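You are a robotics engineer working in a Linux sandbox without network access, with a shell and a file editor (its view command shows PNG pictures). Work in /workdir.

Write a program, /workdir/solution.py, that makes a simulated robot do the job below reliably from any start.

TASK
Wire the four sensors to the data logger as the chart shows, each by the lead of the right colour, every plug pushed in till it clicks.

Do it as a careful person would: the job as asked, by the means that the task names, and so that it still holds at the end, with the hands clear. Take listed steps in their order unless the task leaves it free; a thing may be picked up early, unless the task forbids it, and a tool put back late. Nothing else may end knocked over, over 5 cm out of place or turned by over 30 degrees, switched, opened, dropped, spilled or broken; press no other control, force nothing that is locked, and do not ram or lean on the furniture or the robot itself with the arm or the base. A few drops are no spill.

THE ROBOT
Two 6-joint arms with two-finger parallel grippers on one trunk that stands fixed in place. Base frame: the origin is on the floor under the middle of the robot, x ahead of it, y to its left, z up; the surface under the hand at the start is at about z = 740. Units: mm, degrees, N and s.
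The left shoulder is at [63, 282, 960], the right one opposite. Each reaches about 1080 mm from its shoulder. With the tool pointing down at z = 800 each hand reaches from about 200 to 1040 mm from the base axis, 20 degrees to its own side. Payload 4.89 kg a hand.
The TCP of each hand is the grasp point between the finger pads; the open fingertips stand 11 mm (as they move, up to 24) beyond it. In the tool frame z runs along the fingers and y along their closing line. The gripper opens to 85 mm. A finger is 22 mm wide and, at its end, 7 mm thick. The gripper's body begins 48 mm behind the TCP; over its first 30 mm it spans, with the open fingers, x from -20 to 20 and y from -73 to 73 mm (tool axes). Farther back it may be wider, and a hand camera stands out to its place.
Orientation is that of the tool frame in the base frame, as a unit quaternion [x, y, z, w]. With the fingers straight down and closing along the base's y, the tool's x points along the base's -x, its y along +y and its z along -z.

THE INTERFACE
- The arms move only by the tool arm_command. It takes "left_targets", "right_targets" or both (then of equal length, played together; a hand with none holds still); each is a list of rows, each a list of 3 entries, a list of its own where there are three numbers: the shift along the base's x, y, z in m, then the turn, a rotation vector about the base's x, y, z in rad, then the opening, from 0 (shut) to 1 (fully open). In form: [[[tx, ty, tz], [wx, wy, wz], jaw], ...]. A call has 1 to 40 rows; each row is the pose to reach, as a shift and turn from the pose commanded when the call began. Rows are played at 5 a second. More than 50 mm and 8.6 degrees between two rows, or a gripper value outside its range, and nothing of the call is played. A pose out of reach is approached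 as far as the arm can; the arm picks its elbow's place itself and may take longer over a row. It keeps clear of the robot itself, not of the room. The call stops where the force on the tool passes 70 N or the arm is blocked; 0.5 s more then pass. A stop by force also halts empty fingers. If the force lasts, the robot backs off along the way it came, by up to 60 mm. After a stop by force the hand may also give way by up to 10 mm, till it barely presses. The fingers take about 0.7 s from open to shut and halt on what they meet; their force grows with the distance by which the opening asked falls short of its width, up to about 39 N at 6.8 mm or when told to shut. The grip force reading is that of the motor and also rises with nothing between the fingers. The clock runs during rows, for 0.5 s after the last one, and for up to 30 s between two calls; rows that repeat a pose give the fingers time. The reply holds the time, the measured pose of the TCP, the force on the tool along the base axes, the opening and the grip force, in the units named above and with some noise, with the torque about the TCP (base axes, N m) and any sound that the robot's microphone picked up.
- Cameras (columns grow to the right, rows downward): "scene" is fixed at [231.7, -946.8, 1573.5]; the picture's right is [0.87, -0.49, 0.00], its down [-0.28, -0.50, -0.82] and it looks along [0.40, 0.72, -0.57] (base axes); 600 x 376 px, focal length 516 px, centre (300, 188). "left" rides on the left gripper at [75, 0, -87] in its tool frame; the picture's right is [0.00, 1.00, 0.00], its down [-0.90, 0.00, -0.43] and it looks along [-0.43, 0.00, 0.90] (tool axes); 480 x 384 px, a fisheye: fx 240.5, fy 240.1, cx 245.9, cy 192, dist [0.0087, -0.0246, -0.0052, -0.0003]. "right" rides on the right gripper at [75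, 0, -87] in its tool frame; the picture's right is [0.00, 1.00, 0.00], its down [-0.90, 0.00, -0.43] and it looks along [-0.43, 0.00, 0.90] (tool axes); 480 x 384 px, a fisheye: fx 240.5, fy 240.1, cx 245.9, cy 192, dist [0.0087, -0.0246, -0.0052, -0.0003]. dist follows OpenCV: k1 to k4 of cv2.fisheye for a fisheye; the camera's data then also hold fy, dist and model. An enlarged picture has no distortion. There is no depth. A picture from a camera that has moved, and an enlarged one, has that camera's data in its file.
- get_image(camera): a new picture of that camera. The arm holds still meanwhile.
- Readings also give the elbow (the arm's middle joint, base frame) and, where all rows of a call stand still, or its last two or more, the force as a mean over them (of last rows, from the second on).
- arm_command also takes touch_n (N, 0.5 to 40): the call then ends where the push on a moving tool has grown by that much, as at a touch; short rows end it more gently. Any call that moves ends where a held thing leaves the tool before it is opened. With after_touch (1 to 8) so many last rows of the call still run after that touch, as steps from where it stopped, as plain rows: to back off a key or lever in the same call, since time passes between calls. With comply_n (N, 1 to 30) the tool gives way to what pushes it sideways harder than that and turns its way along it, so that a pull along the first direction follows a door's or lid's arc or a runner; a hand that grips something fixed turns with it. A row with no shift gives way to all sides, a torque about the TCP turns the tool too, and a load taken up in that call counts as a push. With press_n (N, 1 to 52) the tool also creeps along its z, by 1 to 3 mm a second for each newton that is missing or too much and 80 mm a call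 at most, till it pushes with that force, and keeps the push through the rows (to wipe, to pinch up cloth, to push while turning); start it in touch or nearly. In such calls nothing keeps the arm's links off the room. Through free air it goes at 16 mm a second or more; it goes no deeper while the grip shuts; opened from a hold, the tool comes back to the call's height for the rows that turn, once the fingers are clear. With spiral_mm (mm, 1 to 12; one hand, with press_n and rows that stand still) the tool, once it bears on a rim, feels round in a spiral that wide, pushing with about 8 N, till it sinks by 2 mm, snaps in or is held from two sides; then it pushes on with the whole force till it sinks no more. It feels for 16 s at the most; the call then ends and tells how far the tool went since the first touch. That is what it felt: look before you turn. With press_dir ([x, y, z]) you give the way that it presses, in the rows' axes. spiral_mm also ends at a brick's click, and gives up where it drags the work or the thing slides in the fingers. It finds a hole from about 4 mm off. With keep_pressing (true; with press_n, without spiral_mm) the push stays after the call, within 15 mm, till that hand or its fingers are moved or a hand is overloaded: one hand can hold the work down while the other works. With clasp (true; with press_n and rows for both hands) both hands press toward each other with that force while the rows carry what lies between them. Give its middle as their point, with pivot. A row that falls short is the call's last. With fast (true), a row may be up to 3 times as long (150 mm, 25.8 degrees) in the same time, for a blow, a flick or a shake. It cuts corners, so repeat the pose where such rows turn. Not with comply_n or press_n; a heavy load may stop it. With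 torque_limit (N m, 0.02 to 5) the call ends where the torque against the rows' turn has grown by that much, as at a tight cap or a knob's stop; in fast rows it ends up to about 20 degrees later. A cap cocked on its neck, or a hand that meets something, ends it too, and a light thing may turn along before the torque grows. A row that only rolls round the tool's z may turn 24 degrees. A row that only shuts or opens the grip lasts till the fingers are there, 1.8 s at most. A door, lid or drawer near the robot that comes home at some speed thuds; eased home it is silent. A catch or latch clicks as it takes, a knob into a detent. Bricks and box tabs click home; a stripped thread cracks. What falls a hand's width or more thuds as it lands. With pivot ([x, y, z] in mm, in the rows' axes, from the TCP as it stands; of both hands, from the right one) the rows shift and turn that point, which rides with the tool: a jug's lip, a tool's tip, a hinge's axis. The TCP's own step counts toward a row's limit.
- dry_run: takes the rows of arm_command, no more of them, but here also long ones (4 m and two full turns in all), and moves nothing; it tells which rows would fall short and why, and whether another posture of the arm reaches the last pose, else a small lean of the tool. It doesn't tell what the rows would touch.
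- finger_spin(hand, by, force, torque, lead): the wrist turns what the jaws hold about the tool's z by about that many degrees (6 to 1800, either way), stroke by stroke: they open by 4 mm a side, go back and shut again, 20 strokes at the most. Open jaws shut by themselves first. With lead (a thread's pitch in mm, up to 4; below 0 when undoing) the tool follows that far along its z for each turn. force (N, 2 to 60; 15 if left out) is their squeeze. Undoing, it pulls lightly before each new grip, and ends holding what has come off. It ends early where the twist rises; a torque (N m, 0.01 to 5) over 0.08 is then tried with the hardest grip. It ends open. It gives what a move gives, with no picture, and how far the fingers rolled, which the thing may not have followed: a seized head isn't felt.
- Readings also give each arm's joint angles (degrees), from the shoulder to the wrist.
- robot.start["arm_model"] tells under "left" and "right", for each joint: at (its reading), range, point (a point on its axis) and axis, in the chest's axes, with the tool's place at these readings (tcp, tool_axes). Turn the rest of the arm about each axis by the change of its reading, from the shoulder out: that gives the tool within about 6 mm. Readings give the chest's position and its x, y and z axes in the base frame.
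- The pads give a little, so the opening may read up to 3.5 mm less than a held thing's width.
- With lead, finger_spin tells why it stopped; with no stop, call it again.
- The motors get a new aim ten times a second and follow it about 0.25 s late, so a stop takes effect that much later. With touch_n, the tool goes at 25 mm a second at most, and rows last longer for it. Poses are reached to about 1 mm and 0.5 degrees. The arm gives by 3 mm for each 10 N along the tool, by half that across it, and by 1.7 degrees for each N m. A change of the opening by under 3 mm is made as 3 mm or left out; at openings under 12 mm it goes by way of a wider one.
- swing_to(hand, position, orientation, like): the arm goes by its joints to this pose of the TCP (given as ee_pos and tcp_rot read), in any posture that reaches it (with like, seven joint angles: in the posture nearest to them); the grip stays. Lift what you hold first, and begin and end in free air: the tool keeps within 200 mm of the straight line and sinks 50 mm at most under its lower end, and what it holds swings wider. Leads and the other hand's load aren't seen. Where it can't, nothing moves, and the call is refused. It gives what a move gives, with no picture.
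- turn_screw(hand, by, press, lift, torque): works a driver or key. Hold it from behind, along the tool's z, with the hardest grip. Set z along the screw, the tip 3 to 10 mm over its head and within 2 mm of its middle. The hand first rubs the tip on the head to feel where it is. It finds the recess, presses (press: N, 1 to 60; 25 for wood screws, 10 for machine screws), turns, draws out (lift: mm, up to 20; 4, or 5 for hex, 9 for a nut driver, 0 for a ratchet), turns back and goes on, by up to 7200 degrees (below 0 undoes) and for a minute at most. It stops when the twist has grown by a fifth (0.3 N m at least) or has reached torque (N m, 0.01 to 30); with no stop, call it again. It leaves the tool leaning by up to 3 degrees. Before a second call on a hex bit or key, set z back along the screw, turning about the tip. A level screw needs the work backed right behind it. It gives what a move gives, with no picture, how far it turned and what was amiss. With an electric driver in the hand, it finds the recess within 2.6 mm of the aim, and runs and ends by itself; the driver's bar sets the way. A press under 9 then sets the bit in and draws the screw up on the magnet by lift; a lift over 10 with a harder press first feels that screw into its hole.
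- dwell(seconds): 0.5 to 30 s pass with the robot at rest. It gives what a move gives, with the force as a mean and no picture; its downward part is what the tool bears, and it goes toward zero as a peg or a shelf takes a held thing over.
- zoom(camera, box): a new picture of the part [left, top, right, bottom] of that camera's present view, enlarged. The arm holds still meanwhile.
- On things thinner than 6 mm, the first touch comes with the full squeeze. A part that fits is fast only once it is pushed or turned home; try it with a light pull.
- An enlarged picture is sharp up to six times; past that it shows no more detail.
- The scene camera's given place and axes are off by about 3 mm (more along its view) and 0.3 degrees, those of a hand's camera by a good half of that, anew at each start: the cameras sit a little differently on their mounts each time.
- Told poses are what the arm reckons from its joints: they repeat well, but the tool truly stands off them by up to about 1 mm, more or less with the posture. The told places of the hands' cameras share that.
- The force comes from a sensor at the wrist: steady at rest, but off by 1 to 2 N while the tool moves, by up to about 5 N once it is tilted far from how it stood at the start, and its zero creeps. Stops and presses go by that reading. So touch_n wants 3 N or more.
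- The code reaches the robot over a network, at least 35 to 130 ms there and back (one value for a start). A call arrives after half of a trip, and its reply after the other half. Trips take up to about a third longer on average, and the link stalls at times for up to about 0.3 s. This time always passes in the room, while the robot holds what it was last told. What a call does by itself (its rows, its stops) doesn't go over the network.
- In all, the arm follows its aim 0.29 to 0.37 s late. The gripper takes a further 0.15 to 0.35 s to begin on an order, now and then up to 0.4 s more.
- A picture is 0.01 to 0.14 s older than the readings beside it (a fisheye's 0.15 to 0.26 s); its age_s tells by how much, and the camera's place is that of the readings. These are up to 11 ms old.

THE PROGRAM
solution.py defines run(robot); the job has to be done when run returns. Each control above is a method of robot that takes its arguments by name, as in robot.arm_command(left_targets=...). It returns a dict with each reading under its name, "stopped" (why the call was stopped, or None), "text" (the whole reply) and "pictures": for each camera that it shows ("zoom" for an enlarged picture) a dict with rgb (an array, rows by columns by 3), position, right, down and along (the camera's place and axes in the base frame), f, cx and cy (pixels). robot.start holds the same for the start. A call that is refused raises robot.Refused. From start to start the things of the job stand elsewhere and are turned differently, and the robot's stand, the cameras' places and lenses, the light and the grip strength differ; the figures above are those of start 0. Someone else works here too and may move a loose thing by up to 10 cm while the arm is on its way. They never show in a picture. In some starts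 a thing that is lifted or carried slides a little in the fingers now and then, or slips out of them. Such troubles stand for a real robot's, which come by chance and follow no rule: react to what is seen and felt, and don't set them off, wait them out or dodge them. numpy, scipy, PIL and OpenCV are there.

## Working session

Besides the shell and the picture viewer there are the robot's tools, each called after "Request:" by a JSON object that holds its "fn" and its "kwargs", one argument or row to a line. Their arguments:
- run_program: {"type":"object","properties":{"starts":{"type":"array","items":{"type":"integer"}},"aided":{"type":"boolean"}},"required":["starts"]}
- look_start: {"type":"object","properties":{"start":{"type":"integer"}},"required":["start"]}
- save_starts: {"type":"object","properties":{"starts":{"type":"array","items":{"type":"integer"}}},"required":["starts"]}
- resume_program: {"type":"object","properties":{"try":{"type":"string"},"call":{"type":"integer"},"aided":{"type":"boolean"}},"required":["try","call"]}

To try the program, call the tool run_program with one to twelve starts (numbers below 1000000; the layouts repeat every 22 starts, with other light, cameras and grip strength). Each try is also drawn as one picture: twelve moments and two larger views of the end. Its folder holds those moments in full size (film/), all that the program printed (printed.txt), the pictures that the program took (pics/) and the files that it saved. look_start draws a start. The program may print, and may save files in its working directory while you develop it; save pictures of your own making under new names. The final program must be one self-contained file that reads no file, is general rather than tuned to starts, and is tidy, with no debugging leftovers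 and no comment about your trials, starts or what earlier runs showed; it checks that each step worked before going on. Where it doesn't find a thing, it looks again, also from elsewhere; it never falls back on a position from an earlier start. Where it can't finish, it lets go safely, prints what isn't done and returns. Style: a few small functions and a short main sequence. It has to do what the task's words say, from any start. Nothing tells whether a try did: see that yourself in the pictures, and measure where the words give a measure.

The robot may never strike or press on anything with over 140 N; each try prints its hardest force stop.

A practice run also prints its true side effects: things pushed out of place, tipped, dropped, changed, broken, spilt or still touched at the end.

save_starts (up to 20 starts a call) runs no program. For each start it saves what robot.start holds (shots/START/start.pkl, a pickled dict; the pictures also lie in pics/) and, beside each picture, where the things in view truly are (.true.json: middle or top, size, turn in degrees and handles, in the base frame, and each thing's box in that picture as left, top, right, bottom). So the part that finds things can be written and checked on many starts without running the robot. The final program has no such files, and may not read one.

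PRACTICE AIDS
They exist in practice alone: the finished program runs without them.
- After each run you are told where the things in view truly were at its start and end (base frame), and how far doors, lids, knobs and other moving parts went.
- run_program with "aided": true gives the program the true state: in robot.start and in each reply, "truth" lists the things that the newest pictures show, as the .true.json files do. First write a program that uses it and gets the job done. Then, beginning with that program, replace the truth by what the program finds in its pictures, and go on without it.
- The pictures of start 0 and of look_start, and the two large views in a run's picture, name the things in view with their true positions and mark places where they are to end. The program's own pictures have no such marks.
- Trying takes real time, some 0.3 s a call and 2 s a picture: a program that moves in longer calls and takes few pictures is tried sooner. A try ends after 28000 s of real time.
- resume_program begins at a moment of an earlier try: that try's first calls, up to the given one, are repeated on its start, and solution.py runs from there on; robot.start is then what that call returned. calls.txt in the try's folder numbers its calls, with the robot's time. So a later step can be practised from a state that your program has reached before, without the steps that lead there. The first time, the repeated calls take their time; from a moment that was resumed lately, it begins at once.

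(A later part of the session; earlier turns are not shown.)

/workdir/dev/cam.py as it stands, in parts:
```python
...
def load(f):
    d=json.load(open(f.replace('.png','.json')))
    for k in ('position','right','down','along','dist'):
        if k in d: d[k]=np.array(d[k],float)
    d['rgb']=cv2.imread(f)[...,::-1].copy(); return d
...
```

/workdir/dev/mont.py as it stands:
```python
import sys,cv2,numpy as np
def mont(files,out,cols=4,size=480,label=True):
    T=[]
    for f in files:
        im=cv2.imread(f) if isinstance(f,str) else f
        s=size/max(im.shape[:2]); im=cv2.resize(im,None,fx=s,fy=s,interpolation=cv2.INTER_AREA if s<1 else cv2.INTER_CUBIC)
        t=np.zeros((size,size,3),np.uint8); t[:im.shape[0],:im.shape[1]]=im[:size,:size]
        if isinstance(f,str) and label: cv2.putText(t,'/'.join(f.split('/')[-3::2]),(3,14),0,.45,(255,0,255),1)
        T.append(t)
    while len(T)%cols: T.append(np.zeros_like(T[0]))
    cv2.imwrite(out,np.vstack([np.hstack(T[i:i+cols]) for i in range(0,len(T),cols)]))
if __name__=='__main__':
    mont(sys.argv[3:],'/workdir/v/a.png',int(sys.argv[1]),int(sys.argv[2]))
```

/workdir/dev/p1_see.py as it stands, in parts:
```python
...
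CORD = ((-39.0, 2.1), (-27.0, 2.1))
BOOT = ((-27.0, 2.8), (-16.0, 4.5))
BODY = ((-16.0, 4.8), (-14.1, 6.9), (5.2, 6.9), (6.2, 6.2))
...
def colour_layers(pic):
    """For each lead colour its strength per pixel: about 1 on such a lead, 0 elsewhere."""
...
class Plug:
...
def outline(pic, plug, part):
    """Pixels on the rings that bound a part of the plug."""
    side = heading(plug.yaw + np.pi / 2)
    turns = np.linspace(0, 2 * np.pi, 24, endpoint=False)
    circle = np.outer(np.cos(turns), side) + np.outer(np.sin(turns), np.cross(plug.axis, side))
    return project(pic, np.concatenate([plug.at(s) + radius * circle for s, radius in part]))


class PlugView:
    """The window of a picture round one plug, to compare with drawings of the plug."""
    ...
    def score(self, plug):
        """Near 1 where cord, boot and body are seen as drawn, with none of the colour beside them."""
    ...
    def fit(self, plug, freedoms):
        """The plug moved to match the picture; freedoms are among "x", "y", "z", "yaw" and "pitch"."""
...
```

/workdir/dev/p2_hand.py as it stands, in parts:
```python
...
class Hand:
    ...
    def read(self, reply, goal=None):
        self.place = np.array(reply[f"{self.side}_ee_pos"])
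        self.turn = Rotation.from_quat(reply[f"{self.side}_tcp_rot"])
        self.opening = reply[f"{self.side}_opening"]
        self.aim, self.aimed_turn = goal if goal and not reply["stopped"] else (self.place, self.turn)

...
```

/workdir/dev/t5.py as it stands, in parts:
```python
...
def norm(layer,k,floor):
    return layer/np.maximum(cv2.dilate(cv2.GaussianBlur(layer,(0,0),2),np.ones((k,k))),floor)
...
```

View /workdir/v/a.png

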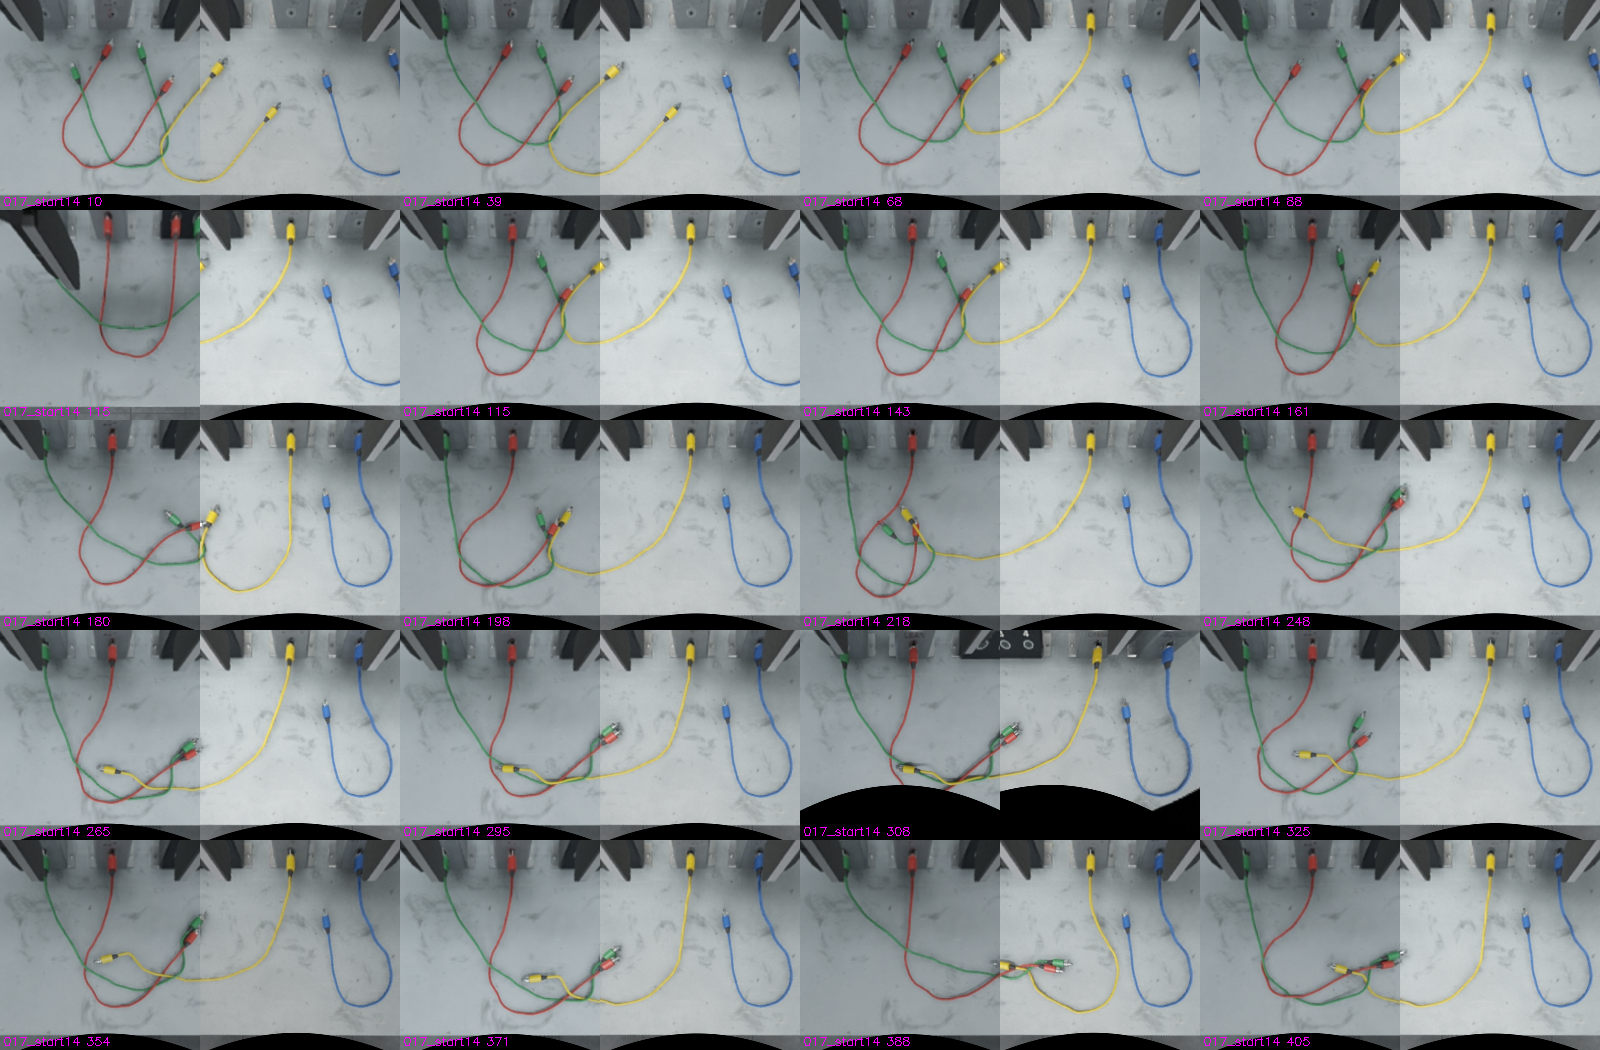

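```bash
cd /workdir && sed -n 263,322p runs/017_start14/log.txt | cut -c1-260; ls runs/017_start14/pics | grep png | sed -n 38,60p | tr '\n' ' '
```

```text
   cost 2 harm 2.0 far 1.15 wait 1 crowd 4
   cost 3 harm 0.0 far 1.69 wait 1 crowd 0
JOB green [695.6 170.  747. ] 2~
  r 302.1 [ 532.7 -429.7 1000.1] F [-0.1  0.1 -0.6] open 85.3  
  l 303.8 [687.3 166.9 821.6] F [ 0.3  1.5 -0.1] open 24.1  
   close [696.7 169.6 747. ] 18 0.83 20
PULL body [696.7 169.6 747. ] 18 to [647.2 284.  740. ]
  l 305.0 [687.9 166.8 821.5] F [-0.7  1.4 -0.7] open 24.1  
  l 309.6 [688.6 167.6 768. ] F [-0.7  1.3 -1.1] open 24.1 {'touch_n': 5} stopped in row 20 (left hand): the force on the tool changed by as much as was asked; the commanded pose now l
   touch 2.8
  l 310.7 [688.6 167.6 770.3] F [-0.3  1.1 -1.2] open 24.1  
  l 312.3 [688.6 167.6 770.5] F [ 0.   0.6 -0.4] open 14.0  
   holds 14.0
  l 313.6 [688.4 167.7 780.1] F [-0.3  1.5 -0.8] open 14.0 {'touch_n': 6} 
  l 314.7 [688.5 167.7 786.3] F [-0.1  2.6 -0.2] open 14.0 {'touch_n': 6} 
  l 320.5 [642.2 283.6 786. ] F [0.6 0.1 0.3] open 14.0 {'touch_n': 6} 
  l 322.6 [642.4 283.2 770.8] F [0.  0.8 1. ] open 14.0 {'touch_n': 5} 
  l 324.0 [642.4 283.2 771. ] F [-0.2  1.   1.4] open 24.1  
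  l 325.3 [642.  283.3 842.3] F [-0.2  1.2  0.2] open 23.8  
  l 326.5 [691.8 283.7 841.9] F [-0.7  0.6  0.1] open 23.8  
both 328.9 [668.5 239.2 950.2] [ 667.4 -139.6  949.7] 
   seen 0 yellow [705.5 239.  747. ] 35 0.77 0 [(np.int64(60), 'green')]
   seen 0 green [673.6 277.3 747. ] 48 0.79 0 [(np.int64(20), 'red'), (np.int64(40), 'red'), (np.int64(40), 'yellow'), (np.int64(60), 'yellow'), (np.int64(160), 'red'), (np.int64(180), 'red')]
   seen 0 blue [ 731.4 -201.6  747. ] 10 0.75 0 []
   seen 0 red [675.7 218.4 747. ] -1 0.69 192 [(np.int64(240), 'green')]
   cost 1 harm 0.0 far 1.29 wait 0 crowd 192
   cost 4 harm 0.74 far 1.9 wait 0 crowd 0
   cost 2 harm 1.99 far 1.75 wait 1 crowd 0
   cost 3 harm 0.0 far 1.7 wait 1 crowd 0
JOB yellow [705.5 239.  747. ] 4
  l 335.9 [ 532.9  429.3 1000. ] F [0.2 1.8 0.7] open 85.3  
  r 338.6 [697.6 234.5 821.9] F [ 0.6 -0.1 -0.6] open 24.1  
   close [709.1 242.4 747. ] 33 0.81 0
  r 339.8 [700.8 237.9 822.5] F [-0.3 -0.5  0.4] open 24.1  
  r 344.8 [701.1 238.2 766. ] F [-0.4  0.1  1.3] open 24.1 {'touch_n': 5} stopped in row 22 (right hand): the force on the tool changed by as much as was asked; the commanded pose now 
   touch 0.8
  r 345.8 [701.2 238.1 766.8] F [ 0.   0.3 -0.4] open 24.1  
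  r 347.2 [701.2 238.1 766.8] F [ 0.   0.4 -0.2] open 14.0  
   in hand [710.8 244.1 747. ] [1.7 1.7 0. ] [33.9  0. ] 0.64 0.0
  r 350.5 [701.3 237.8 821.7] F [ 0.5 -1.  -1. ] open 14.0 {'touch_n': 6} 
  r 361.9 [776.7 -13.  822.3] F [-0.1  0.4 -1.1] open 13.7 {'touch_n': 6} 
  r 363.2 [776.4 -13.2 799. ] F [ 0.6 -0.8  0.5] open 13.7  
   in hand [788.4 -13.8 779.3] [ 0.6 -0.2  0. ] [-1.6  1.1] 0.76 0.0
   ring [1.8 2.2 0. ] 0.38
  r 364.4 [790.8 -11.3 799.4] F [-0.2  0.  -0.3] open 13.7  
  r 367.4 [806.  -11.2 799.9] F [-1.4  0.4 -1.3] open 13.7 {'touch_n': 20} stopped in row 12 (right hand): the force on the tool changed by as much as was asked; the commanded pose now 
   went 14.7 False [-0.1  0.3]
  r 368.4 [804.4 -11.5 799.5] F [-0.5  0.6 -0.8] open 13.7  
  r 375.6 [813.  -10.3 798.7] F [-1.8 -1.3  0.6] open 13.7 {'press_n': 28, 'spiral_mm': 6, 'press_dir': [1, 0, 0]} stopped in row 2 (right hand): it sank and bears again, or is held from two sides; the commanded pose is now t the right tool went since the firs
   went 21.7 False [ 0.8 -0.9]
  r 377.8 [782.2 -10.1 798.2] F [ 0.1 -0.1 -0.8] open 13.7 {'touch_n': 25} 
  r 379.6 [782.2 -10.1 821.4] F [-0.6 -0.1 -1.2] open 13.7 {'touch_n': 10} 
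  r 390.9 [701.5 238.6 821.9] F [ 0.6  0.6 -0.1] open 13.7 {'touch_n': 10} 
  r 394.7 [702.1 238.6 768.1] F [0.2 0.2 0.9] open 13.7 {'touch_n': 5} stopped in row 15 (right hand): the force on the tool changed by as much as was asked; the commanded pose now 
  r 396.1 [702.2 238.5 768.3] F [1.1 0.3 0.2] open 24.5  
  r 397.4 [701.7 238.4 842.3] F [ 0.3  0.  -0.8] open 24.5  
  r 398.6 [752.3 238.  841.7] F [ 0.5 -0.2  0.5] open 24.5  
MISHAP the plug did not click
both 401.3 [667.7 238.5 949.6] [ 667.9 -140.4  949.3] 
   seen 0 yellow [709.7 255.7 747. ] 62 0.75 141 [(np.int64(140), 'green')]
1048_zoom.png 1051_zoom.png 105_zoom.png 1060_zoom.png 1062_zoom.png 1064_left.png 1065_right.png 1069_right.png 1083_left.png 1084_right.png 1088_right.png 1093_zoom.png 1098_left.png 1099_right.png 1103_right.png 1108_zoom.png 1113_left.png 1114_right.png 1118_right.png 1120_right.png 1125_zoom.png 1131_zoom.png 1133_zoom.png 
```

```bash
cd /workdir && grep -h "went" runs/017_start1[1689]/log.txt | head -20 | tr '\n' ';'; echo; grep -n "went\|ring\|in hand" runs/017_start14/log.txt | sed -n 1,70p; ls runs/017_start14/pics | grep "^2[0-9][0-9]_.*png" | tr '\n' ' '
```

```text
   went 17.9 True [0.8 0.3];   went 16.1 True [-0.2  0.1];   went 15.2 True [0.6 0.1];   went 15.0 True [-0.3  0.3];   went 15.7 True [ 0.5 -0.1];   went 16.6 True [ 0.6 -0.1];   went 15.9 True [ 0.5 -0.2];   went 17.4 True [0.6 0.2];   went 16.8 True [0.1 0.1];   went 16.6 True [0.3 0.2];   went 16.9 True [ 0.3 -0.1];   went 16.5 True [0.8 0.2];   went 17.0 True [0.2 0.2];   went 18.2 True [0.2 0. ];   went 17.3 True [-0.1 -0.1];   went 16.3 True [0.5 0.3];   went 19.6 True [0.8 0. ];   went 18.4 True [0.3 0.4];   went 17.6 True [ 0.3 -0.2];   went 17.8 True [-0.7 -0.3];
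30:   in hand [750.  298.8 747. ] [ 0.8 -2.   0. ] [21.  0.] 0.84 0.0
34:   in hand [788.4 345.5 780.1] [ 1.3 -0.5  0. ] [0.7 1.2] 0.85 0.0
35:   ring [1.5 0.8 0. ] 0.74
38:   went 16.5 True [0.5 0.4]
68:   in hand [669.2 -92.7 747. ] [0.4 0.1 0. ] [-42.7   0. ] 0.81 0.0
72:   in hand [ 787.4 -132.8  779.8] [ 0.7 -0.5  0. ] [-1.   1.7] 0.82 0.0
73:   ring [1.2 1.  0. ] 0.83
76:   went 17.8 True [0.6 0.1]
133:   in hand [753.7 256.7 747. ] [-0.9 -2.5  0. ] [-34.8   0. ] 0.76 0.0
137:   in hand [786.3 227.8 780.2] [-0.3  0.2  0. ] [-0.2  0.7] 0.8 0.0
138:   ring [1.5 0.4 0. ] 0.8
141:   went 18.7 True [-0.5  0.1]
167:   in hand [ 777.8 -336.3  747. ] [ 1.6 -1.3  0. ] [18.7  0. ] 0.77 0.0
171:   in hand [ 786.5 -250.8  780.6] [-0.1  0.1  0. ] [0.8 1.8] 0.83 0.0
172:   ring [3.2 0.4 0. ] 0.95
175:   went 16.9 True [0.2 0.4]
301:   in hand [710.8 244.1 747. ] [1.7 1.7 0. ] [33.9  0. ] 0.64 0.0
305:   in hand [788.4 -13.8 779.3] [ 0.6 -0.2  0. ] [-1.6  1.1] 0.76 0.0
306:   ring [1.8 2.2 0. ] 0.38
309:   went 14.7 False [-0.1  0.3]
311:  r 375.6 [813.  -10.3 798.7] F [-1.8 -1.3  0.6] open 13.7 {'press_n': 28, 'spiral_mm': 6, 'press_dir': [1, 0, 0]} stopped in row 2 (right hand): it sank and bears again, or is held from two sides; the commanded pose is now t the right tool went since the first touch: [7.2, 0.9, -1.2]
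312:   went 21.7 False [ 0.8 -0.9]
364:   in hand [619.1 238.6 747. ] [2.2 0.9 0. ] [75.5  0. ] 0.69 0.0
368:   in hand [788.8 -10.3 779.9] [-0.9  0.8  0. ] [-1.3 -5.6] 0.78 0.0
369:   ring [-0.5  0.4  0. ] 0.6
372:   went 12.6 False [-1.1  1.4]
374:  r 487.6 [810.1  -9.2 805.4] F [-3.  -0.1  0.6] open 14.4 {'press_n': 28, 'spiral_mm': 6, 'press_dir': [1, 0, 0]} stopped in row 2 (right hand): it sank and bears again, or is held from two sides; the commanded pose is now t the right tool went since the first touch: [4.4, 0.5, 4.4]
375:   went 17.7 False [-0.3  5.6]
448:   in hand [647.6 248.6 747. ] [1.1 1.  0. ] [83.4  0. ] 0.7 0.0
452:   in hand [789.1 -10.1 779.9] [0.1 0.5 0. ] [-0.9 -3.9] 0.78 0.0
453:   ring [ 0.  -0.2  0. ] 0.53
456:   went 15.3 False [-0.2  0.8]
458:  r 627.0 [810.9 -10.7 805.5] F [-2.4 -0.4  0.8] open 14.0 {'press_n': 28, 'spiral_mm': 6, 'press_dir': [1, 0, 0]} stopped in row 2 (right hand): it sank and bears again, or is held from two sides; the commanded pose is now t the right tool went since the first touch: [3.3, -0.9, 4.3]
459:   went 18.3 False [-1.1  5.1]
653:   in hand [685.5 118.  747. ] [1.7 1.1 0. ] [74.9  0. ] 0.7 0.0
657:   in hand [788.2 -10.4 780.7] [-1.3  0.7  0. ] [-0.7 -4.5] 0.78 0.0
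658:   ring [-0.2  0.2  0. ] 0.44
661:   went 15.7 False [-0.5  0.6]
663:  r 922.2 [810.6 -10.7 804.9] F [-1.9 -0.2  0. ] open 14.0 {'press_n': 28, 'spiral_mm': 6, 'press_dir': [1, 0, 0]} stopped in row 2 (right hand): it sank and bears again, or is held from two sides; the commanded pose is now t the right tool went since the first touch: [3.1, -0.6, 4.1]
664:   went 18.9 False [-1.1  4.9]
691:   in hand [690.4 118.1 747. ] [1.8 0.  0. ] [71.  0.] 0.7 0.0
695:   in hand [787.8 -10.1 780.4] [-0.4  0.8  0. ] [-0.  -3.3] 0.78 0.0
696:   ring [0.8 0.2 0. ] 0.67
699:   went 14.7 False [-1.2  0.7]
701:  r 993.2 [811.6 -10.9 804.1] F [-0.9  0.  -0.2] open 14.8 {'press_n': 28, 'spiral_mm': 6, 'press_dir': [1, 0, 0]} stopped in row 2 (right hand): it sank and bears again, or is held from two sides; the commanded pose is now t the right tool went since the first touch: [2.8, -0.7, 3.8]
702:   went 17.6 False [-1.8  4.4]
729:   in hand [711.  135.3 747. ] [ 1.2 -0.3  0. ] [61.1  0. ] 0.57 0.0
733:   in hand [788.8 -10.9 779.7] [-0.7  0.   0. ] [  0.1 -10.6] 0.72 0.0
831:   in hand [716.5  90.4 747. ] [1.  1.2 0. ] [91.2  0. ] 0.57 0.0
835:   in hand [789.1  -9.4 779.6] [-1.   0.7  0. ] [ -0.4 -11.8] 0.71 0.0
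886:   in hand [709.1 139.4 747. ] [1.  0.1 0. ] [9.2 0. ] 0.34 0.0
909:   in hand [711.  138.3 747. ] [ 0.2 -0.7  0. ] [6. 0.] 0.33 0.0
982:   in hand [705.1 123.4 747. ] [0.4 0.6 0. ] [28.7  0. ] 0.38 0.0
1005:   in hand [706.5 121.7 747. ] [1.1 0.1 0. ] [22.6  0. ] 0.37 0.0
1028:   in hand [707.7 120.3 747. ] [0.8 0.1 0. ] [15.5  0. ] 0.39 0.0
1256:   in hand [ 613.6 -168.7  747. ] [0.5 1.  0. ] [55.1  0. ] 0.4 0.01
1279:   in hand [609.6 -66.  747. ] [-2.4 -0.4  0. ] [-90.6   0. ] 0.73 0.0
1283:   in hand [786.  106.6 779.8] [ 1.  -1.5  0. ] [-0.1  9.1] 0.84 0.0
1309:   in hand [607.7 -65.  747. ] [-2.2 -0.1  0. ] [-92.9   0. ] 0.79 0.0
1313:   in hand [785.1 108.2 780.1] [-0.5 -1.2  0. ] [-0.4  1.3] 0.83 0.0
1314:   ring [ 2.8 -1.6  0. ] 0.4
1317:   went 18.5 True [0.8 0.3]
1339:   in hand [774.6 162.  747. ] [ 1.9 -2.7  0. ] [14.6  0. ] 0.81 0.0
1343:   in hand [786.3  69.  779.8] [-0.1 -0.1  0. ] [-0.4  1.1] 0.84 0.0
1344:   ring [ 1.5 -1.8  0. ] 0.45
1347:   went 18.5 True [ 0.3 -0.1]
1367:   in hand [ 614.1 -168.8  747. ] [-0.4  0.7  0. ] [54.6  0. ] 0.39 0.0
1386:   in hand [ 614.4 -169.5  747. ] [0.9 0.3 0. ] [53.4  0. ] 0.4 0.0
1486:   in hand [ 596. -174.  747.] [1.3 1.  0. ] [78.6  0. ] 0.36 0.0
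1505:   in hand [ 597.3 -174.6  747. ] [0.9 0.6 0. ] [77.8  0. ] 0.36 0.0
204_left.png 218_left.png 219_right.png 224_right.png 229_zoom.png 234_zoom.png 248_left.png 249_right.png 253_left.png 265_left.png 266_right.png 271_right.png 276_zoom.png 281_zoom.png 295_left.png 296_right.png 
```

```bash
cd /workdir && P=runs/017_start14/pics; python3 dev/mont.py 4 400 $P/224_right.png $P/229_zoom.png $P/234_zoom.png $P/204_left.png $P/271_right.png $P/276_zoom.png $P/281_zoom.png $P/253_left.png; ls $P | grep "^[56][0-9][0-9]_zoom.png" | tr '\n' ' '
```

```text
502_zoom.png 507_zoom.png 531_zoom.png 535_zoom.png 544_zoom.png 546_zoom.png 549_zoom.png 559_zoom.png 561_zoom.png 608_zoom.png 612_zoom.png 647_zoom.png 663_zoom.png 
```

View /workdir/v/a.png

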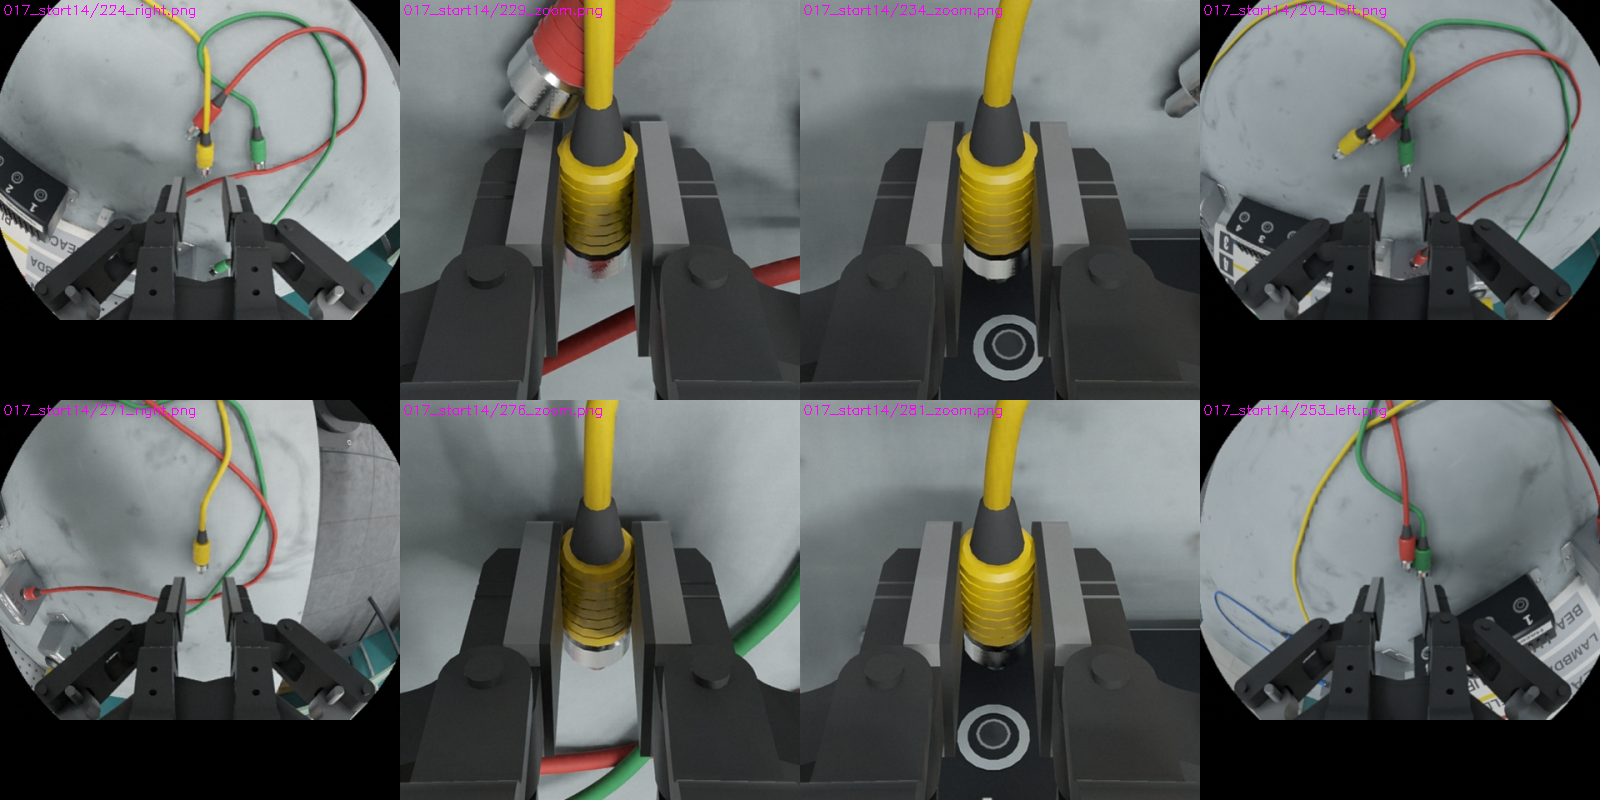

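```bash
cd /workdir && P=runs/017_start14/pics; ls $P | grep png | sort -n | awk -F_ '$1>500 && $1<760' | tr '\n' ' '; sed -n 876,892p runs/017_start14/log.txt | cut -c1-200
```

```text
502_zoom.png 507_zoom.png 520_left.png 521_right.png 526_right.png 531_zoom.png 535_zoom.png 544_zoom.png 546_zoom.png 549_zoom.png 559_zoom.png 561_zoom.png 563_left.png 564_right.png 568_left.png 579_left.png 580_right.png 585_right.png 596_left.png 597_right.png 601_right.png 603_right.png 608_zoom.png 612_zoom.png 621_left.png 622_right.png 626_left.png 637_left.png 638_right.png 642_right.png 647_zoom.png 653_left.png 654_right.png 658_right.png 663_zoom.png 668_left.png 669_right.png 673_right.png 684_left.png 685_right.png 690_left.png 701_left.png 702_right.png 706_right.png 711_zoom.png 716_left.png 717_right.png 721_right.png 727_zoom.png 732_left.png 733_right.png 737_right.png 742_zoom.png 748_zoom.png 757_zoom.png 759_zoom.png    cost 3 harm 0.0 far 1.7 wait 1 crowd 0
JOB yellow [703.9 134.7 747. ] 4
  l 1252.0 [ 532.4  429.8 1000. ] F [-0.1  1.5  0.7] open 85.3  
  r 1254.3 [697.1 130.8 822.1] F [ 0.2  0.6 -1.2] open 24.5  
   close [708.2 139.3 747. ] 4 0.61 1
  r 1256.1 [699.2 139.  821.6] F [ 0.4  0.1 -0.7] open 24.5  
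  r 1260.9 [699.4 139.7 765.9] F [0.6 0.5 0.5] open 24.5 {'touch_n': 5} stopped in row 21 (right hand): the force on the tool changed by as much as was asked; the commanded pose now 
   touch 0.7
  r 1261.9 [700.4 139.1 766.8] F [ 0.1  0.3 -1. ] open 24.5  
  r 1263.4 [700.4 139.1 766.9] F [ 0.2  0.1 -0.7] open 14.4  
   in hand [709.1 139.4 747. ] [1.  0.1 0. ] [9.2 0. ] 0.34 0.0
  r 1264.9 [700.4 139.1 766.8] F [-0.1  0.3 -0.9] open 24.1  
  r 1266.2 [699.8 138.6 842. ] F [ 0.4 -0.6 -0.6] open 24.1  
  r 1267.4 [749.9 138.6 842. ] F [ 0.4  0.2 -0.1] open 24.1  
MISHAP the fingers do not hold the plug alone
both 1269.8 [667.6 239.1 949.4] [ 668.2 -141.5  949.8] 
   seen 0 blue [ 731.3 -201.4  747. ] 8 0.75 0 []
```

```bash
cd /workdir && P=runs/017_start14/pics; python3 dev/mont.py 4 400 $P/526_right.png $P/531_zoom.png $P/535_zoom.png $P/612_zoom.png $P/642_right.png $P/647_zoom.png $P/706_right.png $P/711_zoom.png
```

```text
(no output)
```

View /workdir/v/a.png

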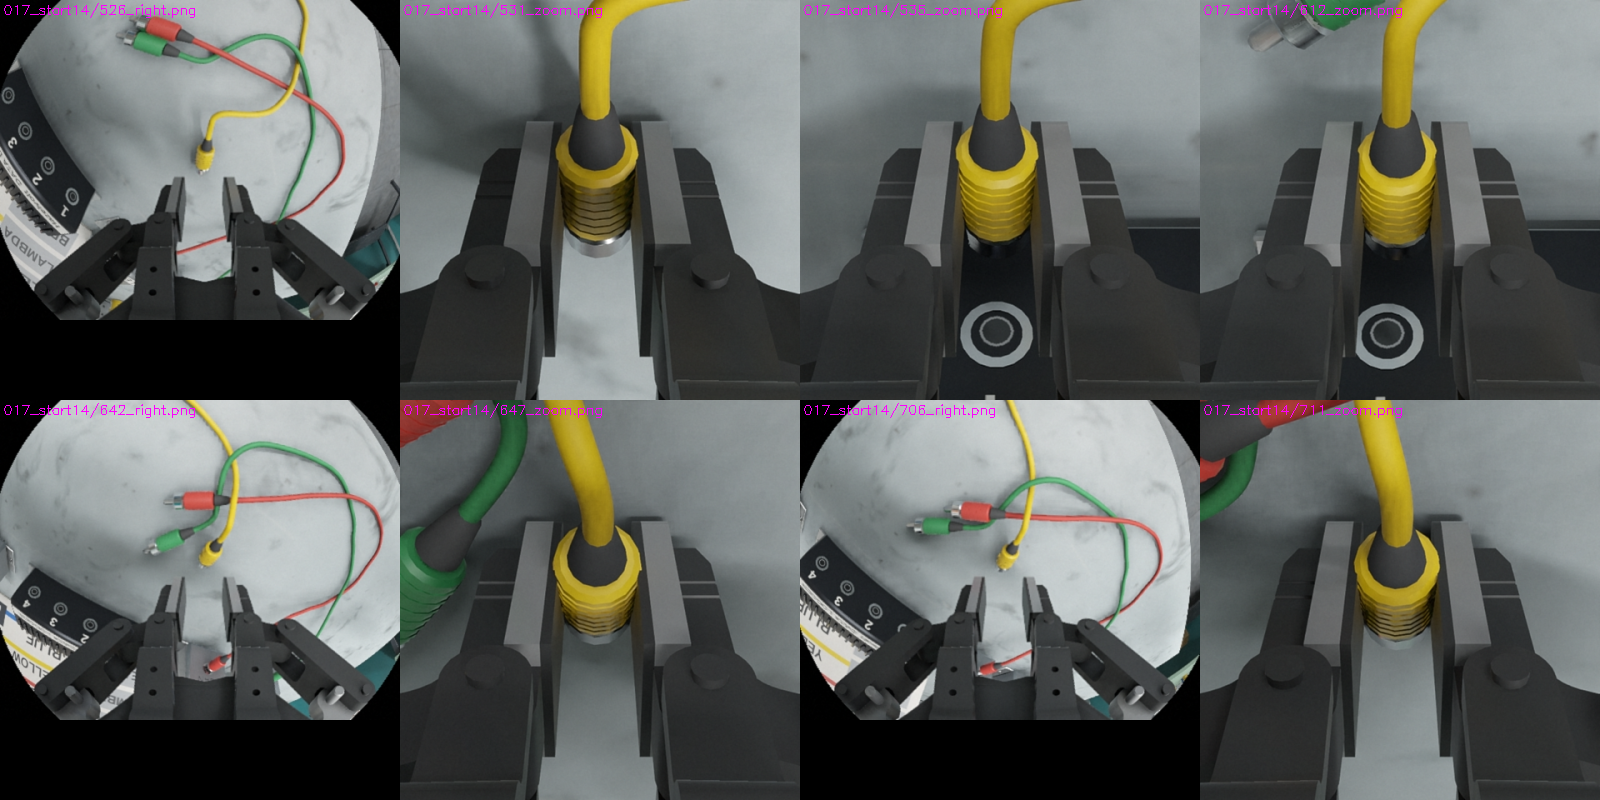

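```bash
cd /workdir && cat > dev/depth.py <<'EOF'
import re,sys,glob
import numpy as np
for f in sys.argv[1:]:
    L=open(f).read().split('\n'); print(f)
    num=lambda s:[float(v) for v in re.findall(r'-?\d+\.?\d*',s)]
    for i,l in enumerate(L):
        if l.startswith('JOB'): job=l.split()[-1]
        if l.startswith('   ring'):
            j=i
            h=num(L[i-2].split('[')[1].split(']')[0]); p=num(L[i-1].split('[')[1].split(']')[0]); yp=num(L[i-1].split('[')[3].split(']')[0])
            if L[i+3].startswith('   went'):
                e=num(L[i+2].split('[')[1].split(']')[0])
                print(' ',job,L[i-2].split()[0],'plug end',np.round(np.array(e)+np.array(p)-h,1),yp,L[i].strip(),L[i+3].strip(), re.findall(r'open \S+',L[i+2]))
EOF
python3 dev/depth.py runs/017_start14/log.txt runs/016_start14/log.txt; P=runs/017_start14/pics; ls $P | grep zoom.png | sort -n | head -24 | tr '\n' ' '
```

```text
runs/017_start14/log.txt
  GPS l plug end [819.5 347.1 780.4] [0.7, 1.2] ring [1.5 0.8 0. ] 0.74 went 16.5 True [0.5 0.4] ['open 14.0']
  LAMBDA r plug end [ 819.9 -131.4  780.1] [-1.0, 1.7] ring [1.2 1.  0. ] 0.83 went 17.8 True [0.6 0.1] ['open 14.0']
  LEAN l plug end [819.6 227.4 780.3] [-0.2, 0.7] ring [1.5 0.4 0. ] 0.8 went 18.7 True [-0.5  0.1] ['open 14.0']
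  BEACON r plug end [ 819.6 -250.9  780.6] [0.8, 1.8] ring [3.2 0.4 0. ] 0.95 went 16.9 True [0.2 0.4] ['open 14.0']
  4 r plug end [818.  -11.8 780.2] [-1.6, 1.1] ring [1.8 2.2 0. ] 0.38 went 14.7 False [-0.1  0.3] ['open 13.7']
  4 r plug end [813.8 -10.9 781.4] [-1.3, -5.6] ring [-0.5  0.4  0. ] 0.6 went 12.6 False [-1.1  1.4] ['open 14.4']
  4 r plug end [817.6 -10.7 780.8] [-0.9, -3.9] ring [ 0.  -0.2  0. ] 0.53 went 15.3 False [-0.2  0.8] ['open 14.0']
  4 r plug end [816.4 -10.6 780.7] [-0.7, -4.5] ring [-0.2  0.2  0. ] 0.44 went 15.7 False [-0.5  0.6] ['open 14.0']
  4 r plug end [817.  -10.8 780.7] [-0.0, -3.3] ring [0.8 0.2 0. ] 0.67 went 14.7 False [-1.2  0.7] ['open 14.8']
  1 l plug end [819.4 107.  780.3] [-0.4, 1.3] ring [ 2.8 -1.6  0. ] 0.4 went 18.5 True [0.8 0.3] ['open 14.0']
  2 l plug end [819.2  67.6 780. ] [-0.4, 1.1] ring [ 1.5 -1.8  0. ] 0.45 went 18.5 True [ 0.3 -0.1] ['open 14.0']
runs/016_start14/log.txt
  4 r plug end [819.7 -10.9 780.2] [-0.2, 1.6] ring [0.5 0.4 0. ] 0.46 went 16.3 True [-0.1  0.2] ['open 14.0']
  3 r plug end [820.4  29.  780.1] [0.6, 2.4] ring [ 3.  -1.8  0. ] 0.46 went 17.0 True [ 0.5 -0. ] ['open 14.0']
  1 l plug end [820.  107.2 780.2] [-0.1, 1.4] ring [ 2.  -1.2  0. ] 0.38 went 18.5 True [0.6 0.2] ['open 14.0']
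  2 l plug end [819.2  67.4 780.5] [0.5, 0.1] ring [ 1.8 -1.6  0. ] 0.35 went 16.5 True [-0.1  0.2] ['open 14.0']
002_zoom.png 004_zoom.png 005_zoom.png 006_zoom.png 007_zoom.png 022_zoom.png 027_zoom.png 036_zoom.png 051_zoom.png 057_zoom.png 066_zoom.png 100_zoom.png 105_zoom.png 113_zoom.png 127_zoom.png 132_zoom.png 140_zoom.png 229_zoom.png 234_zoom.png 276_zoom.png 281_zoom.png 336_zoom.png 340_zoom.png 474_zoom.png 
```

```bash
cd /workdir && P=runs/017_start14/pics; python3 - <<'EOF'
import cv2,glob,re,numpy as np,json
fs=[f'runs/017_start14/pics/{n}_zoom.png' for n in ('027','057','105','132','234','281','340')]
import os
for d in ['016_start14','017_start17','017_start19']:
    for f in sorted(glob.glob(f'runs/{d}/pics/*_zoom.png')):
        j=json.load(open(f[:-4]+'.json'))
        if abs(j['position'][2]-870)<14 and j['position'][0]>650: fs.append(f)
print(len(fs))
T=[]
for f in fs[:32]:
    im=cv2.imread(f); im=cv2.resize(im,(400,400))[90:400,100:300].copy(); cv2.putText(im,f.split('/')[1][:3]+f.split('/')[1][9:]+' '+f.split('/')[-1][:3],(2,12),0,.45,(255,0,255),1); T.append(im)
while len(T)%8:T.append(T[0]*0)
cv2.imwrite('v/a.png',np.vstack([np.hstack(T[i:i+8]) for i in range(0,len(T),8)]))
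EOF
```

```text
30
```

View /workdir/v/a.png

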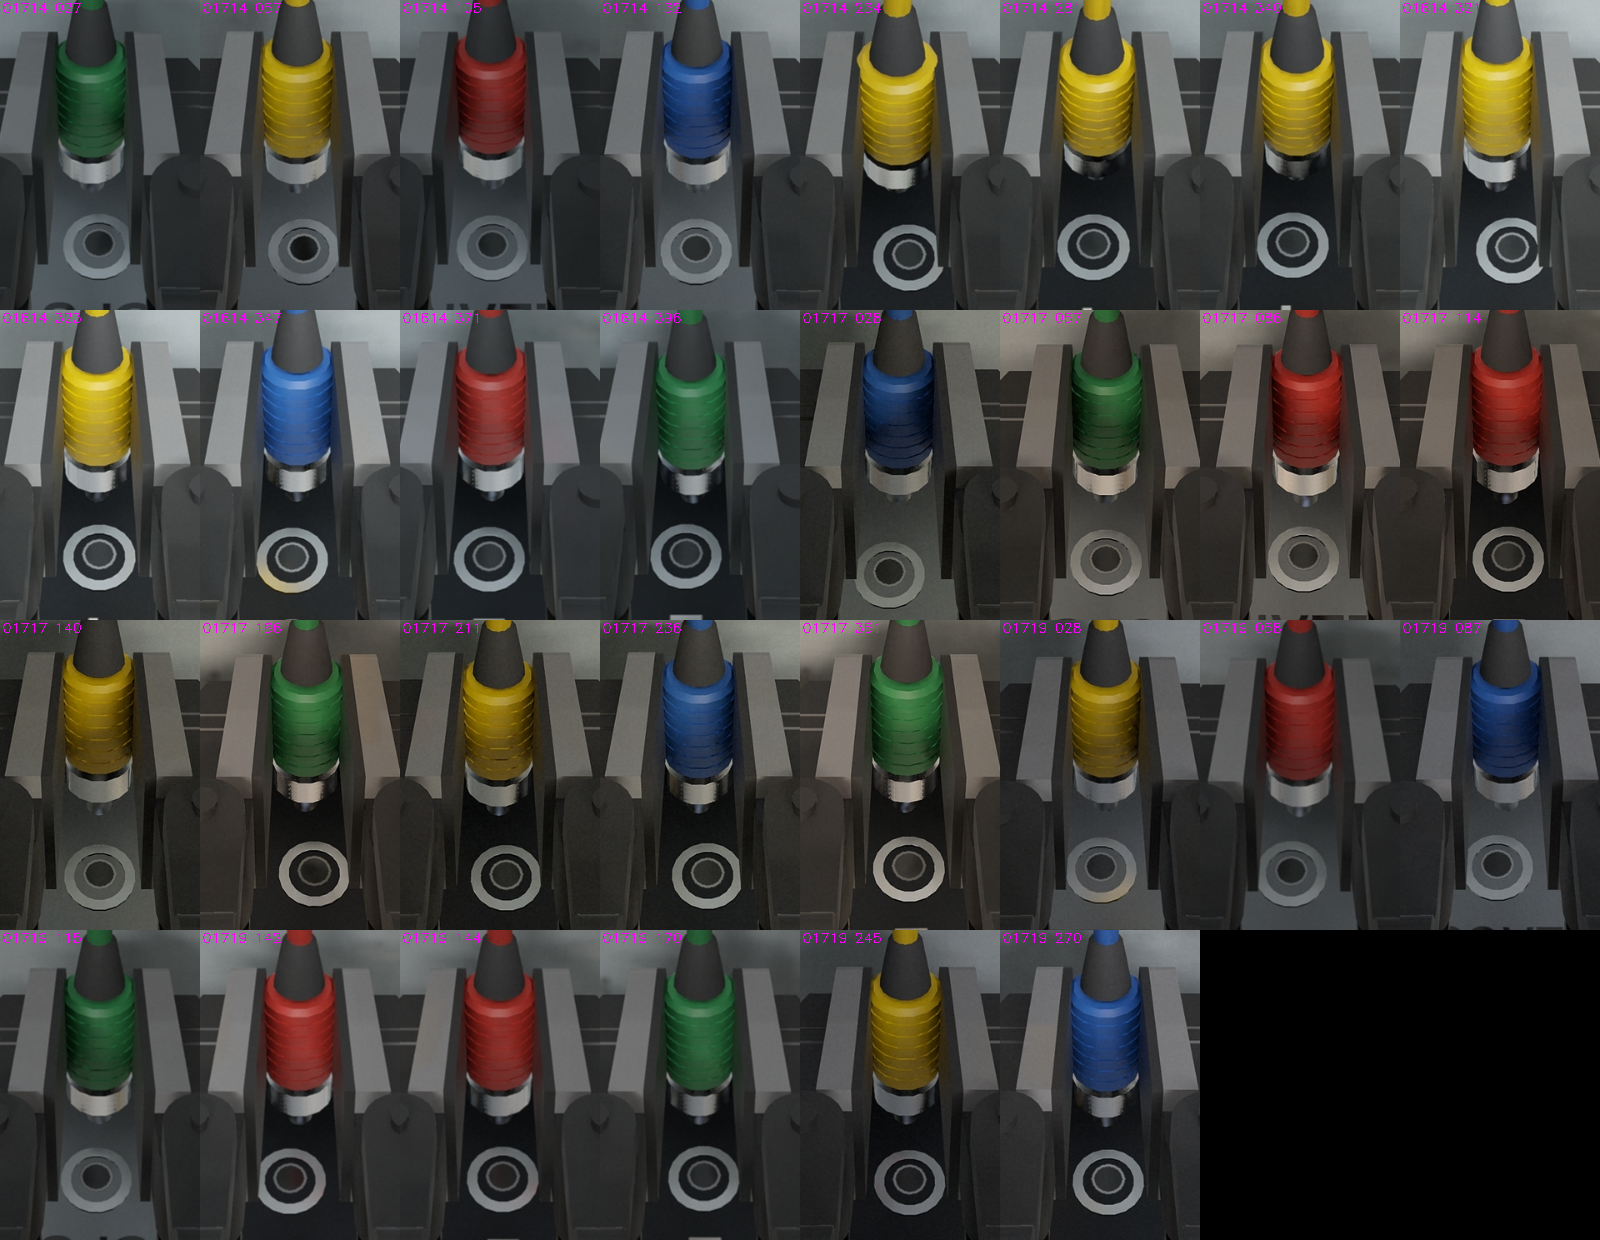

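```bash
cd /workdir && cat dev/cam.py | head -40; cat runs/017_start14/pics/234_zoom.json; cat dev/devhead.py; nproc
```

```text
import json,cv2,numpy as np
def load(f):
    d=json.load(open(f.replace('.png','.json')))
    for k in ('position','right','down','along','dist'):
        if k in d: d[k]=np.array(d[k],float)
    d['rgb']=cv2.imread(f)[...,::-1].copy(); return d
def ray(p,u,v):
    x=(u-p['cx'])/p['f']; y=(v-p['cy'])/p.get('fy',p['f'])
    if p.get('model')=='fisheye':
        td=np.hypot(x,y); t=td; k=p['dist']
        for _ in range(10): t=td/(1+k[0]*t**2+k[1]*t**4+k[2]*t**6+k[3]*t**8)
        s=np.tan(t)/td; x*=s;y*=s
    r=p['right']*x+p['down']*y+p['along']; return r/np.linalg.norm(r)
def tri(obs):
    A=np.zeros((3,3));b=np.zeros(3)
    for p,u,v in obs:
        r=ray(p,u,v);M=np.eye(3)-np.outer(r,r);A+=M;b+=M@p['position']
    return np.linalg.solve(A,b)
def onz(p,u,v,z):
    r=ray(p,u,v); return p['position']+r*(z-p['position'][2])/r[2]
def onx(p,u,v,x):
    r=ray(p,u,v); return p['position']+r*(x-p['position'][0])/r[0]
def proj(p,P):
    Q=(np.asarray(P,float)-p['position'])@np.array([p['right'],p['down'],p['along']]).T
    if p.get('model')=='fisheye':
        r=np.hypot(Q[...,0],Q[...,1])+1e-9; t=np.arctan2(r,Q[...,2]); k=p['dist']
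        s=t*(1+k[0]*t**2+k[1]*t**4+k[2]*t**6+k[3]*t**8)/r
    else: s=1/Q[...,2]
    return np.stack([p['cx']+p['f']*s*Q[...,0],p['cy']+p.get('fy',p['f'])*s*Q[...,1]],-1)
def ortho(p,x0,x1,y0,y1,z,res=1.):
    X,Y=np.meshgrid(np.arange(x1,x0,-res),np.arange(y1,y0,-res),indexing='ij')
    uv=proj(p,np.stack([X,Y,np.full_like(X,z)],-1)).astype(np.float32)
    return cv2.remap(p['rgb'],uv[...,0],uv[...,1],cv2.INTER_LINEAR)
{"position": [687.9, -13.2, 871.4], "right": [0.0039, 1.0, 0.0048], "down": [0.8144, -0.0059, 0.5803], "along": [0.5803, 0.0017, -0.8144], "f": 805.6, "cx": 239.4, "cy": 77.9, "age_s": 0.234}

np.set_printoptions(precision=1, suppress=True, linewidth=200)
likeness_log, patch_log = [], []
def log(*a):
    with open("log.txt", "a") as f:
        print(*a, file=f)
SPITE = False
2
```

```bash
cd /workdir && cat > dev/t16.py <<'EOF'
import sys,glob,json; sys.path.insert(0,'/workdir/dev')
from cam import *
import p1_see as S
from p1_see import *
def tcp(pic):
    r,d,a=pic['right'],pic['down'],pic['along']
    ty=r; tx=-0.9*d-0.43*a; tx/=np.linalg.norm(tx); tz=np.cross(tx,ty)
    return pic['position']-75*tx+87*tz,tx,ty,tz
def colour(pic):
    L=colour_layers(pic); h,w=pic['rgb'].shape[:2]
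    return max(L,key=lambda c:L[c][h//3:h//2,w//2-20:w//2+20].sum())
def guess(pic):
    p,tx,ty,tz=tcp(pic)
    fw=np.cross(ty,Z); fw/=np.linalg.norm(fw)
    return Plug(colour(pic),p+10.5*fw-19.5*Z,np.arctan2(fw[1],fw[0]))
if __name__=='__main__':
    T=[]
    for f in sys.argv[1:]:
        pic=load(f); g=guess(pic); v=PlugView(pic,g)
        a=v.fit(g,('x','y','yaw','pitch')); b=v.fit(a,('x','y','z','yaw','pitch'))
        print(f,(a.place-g.place).round(1),np.degrees(a.pitch).round(1),a.score.round(2),'|',(b.place-g.place).round(1),np.degrees(b.pitch).round(1),b.score.round(2))
        im=cv2.resize(pic['rgb'][...,::-1],None,fx=2.5,fy=2.5,interpolation=cv2.INTER_CUBIC).copy()
        im=(255*(im/255)**.7).astype(np.uint8)
        for part in (CORD,BOOT,BODY):
            cv2.polylines(im,[cv2.convexHull(((outline(pic,b,part)+.5)*2.5).astype(np.int32))],True,(255,0,255),1)
        T.append(im[:850,350:750])
    cv2.imwrite('/workdir/v/a.png',np.hstack(T))
EOF
P=runs/017_start14/pics; python3 dev/t16.py $P/057_zoom.png $P/234_zoom.png $P/281_zoom.png $P/535_zoom.png; python3 -c "import cv2;print(cv2.imread('$P/057_zoom.png').shape)"
```

```text
runs/017_start14/pics/057_zoom.png [-0.8 -0.6  0. ] 2.1 0.82 | [-0.8 -0.6 -0. ] 1.9 0.82
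runs/017_start14/pics/234_zoom.png [ 1.3 -0.6  0. ] 1.3 0.76 | [-4.5 -0.6  4.8] -2.5 0.78
runs/017_start14/pics/281_zoom.png [-1.2 -0.7  0. ] -5.3 0.77 | [-3.5 -0.7  2. ] -6.5 0.78
runs/017_start14/pics/535_zoom.png [-2.4 -0.6  0. ] -11.6 0.72 | [-8.  -0.5  5. ] -14.3 0.77
(480, 480, 3)
```

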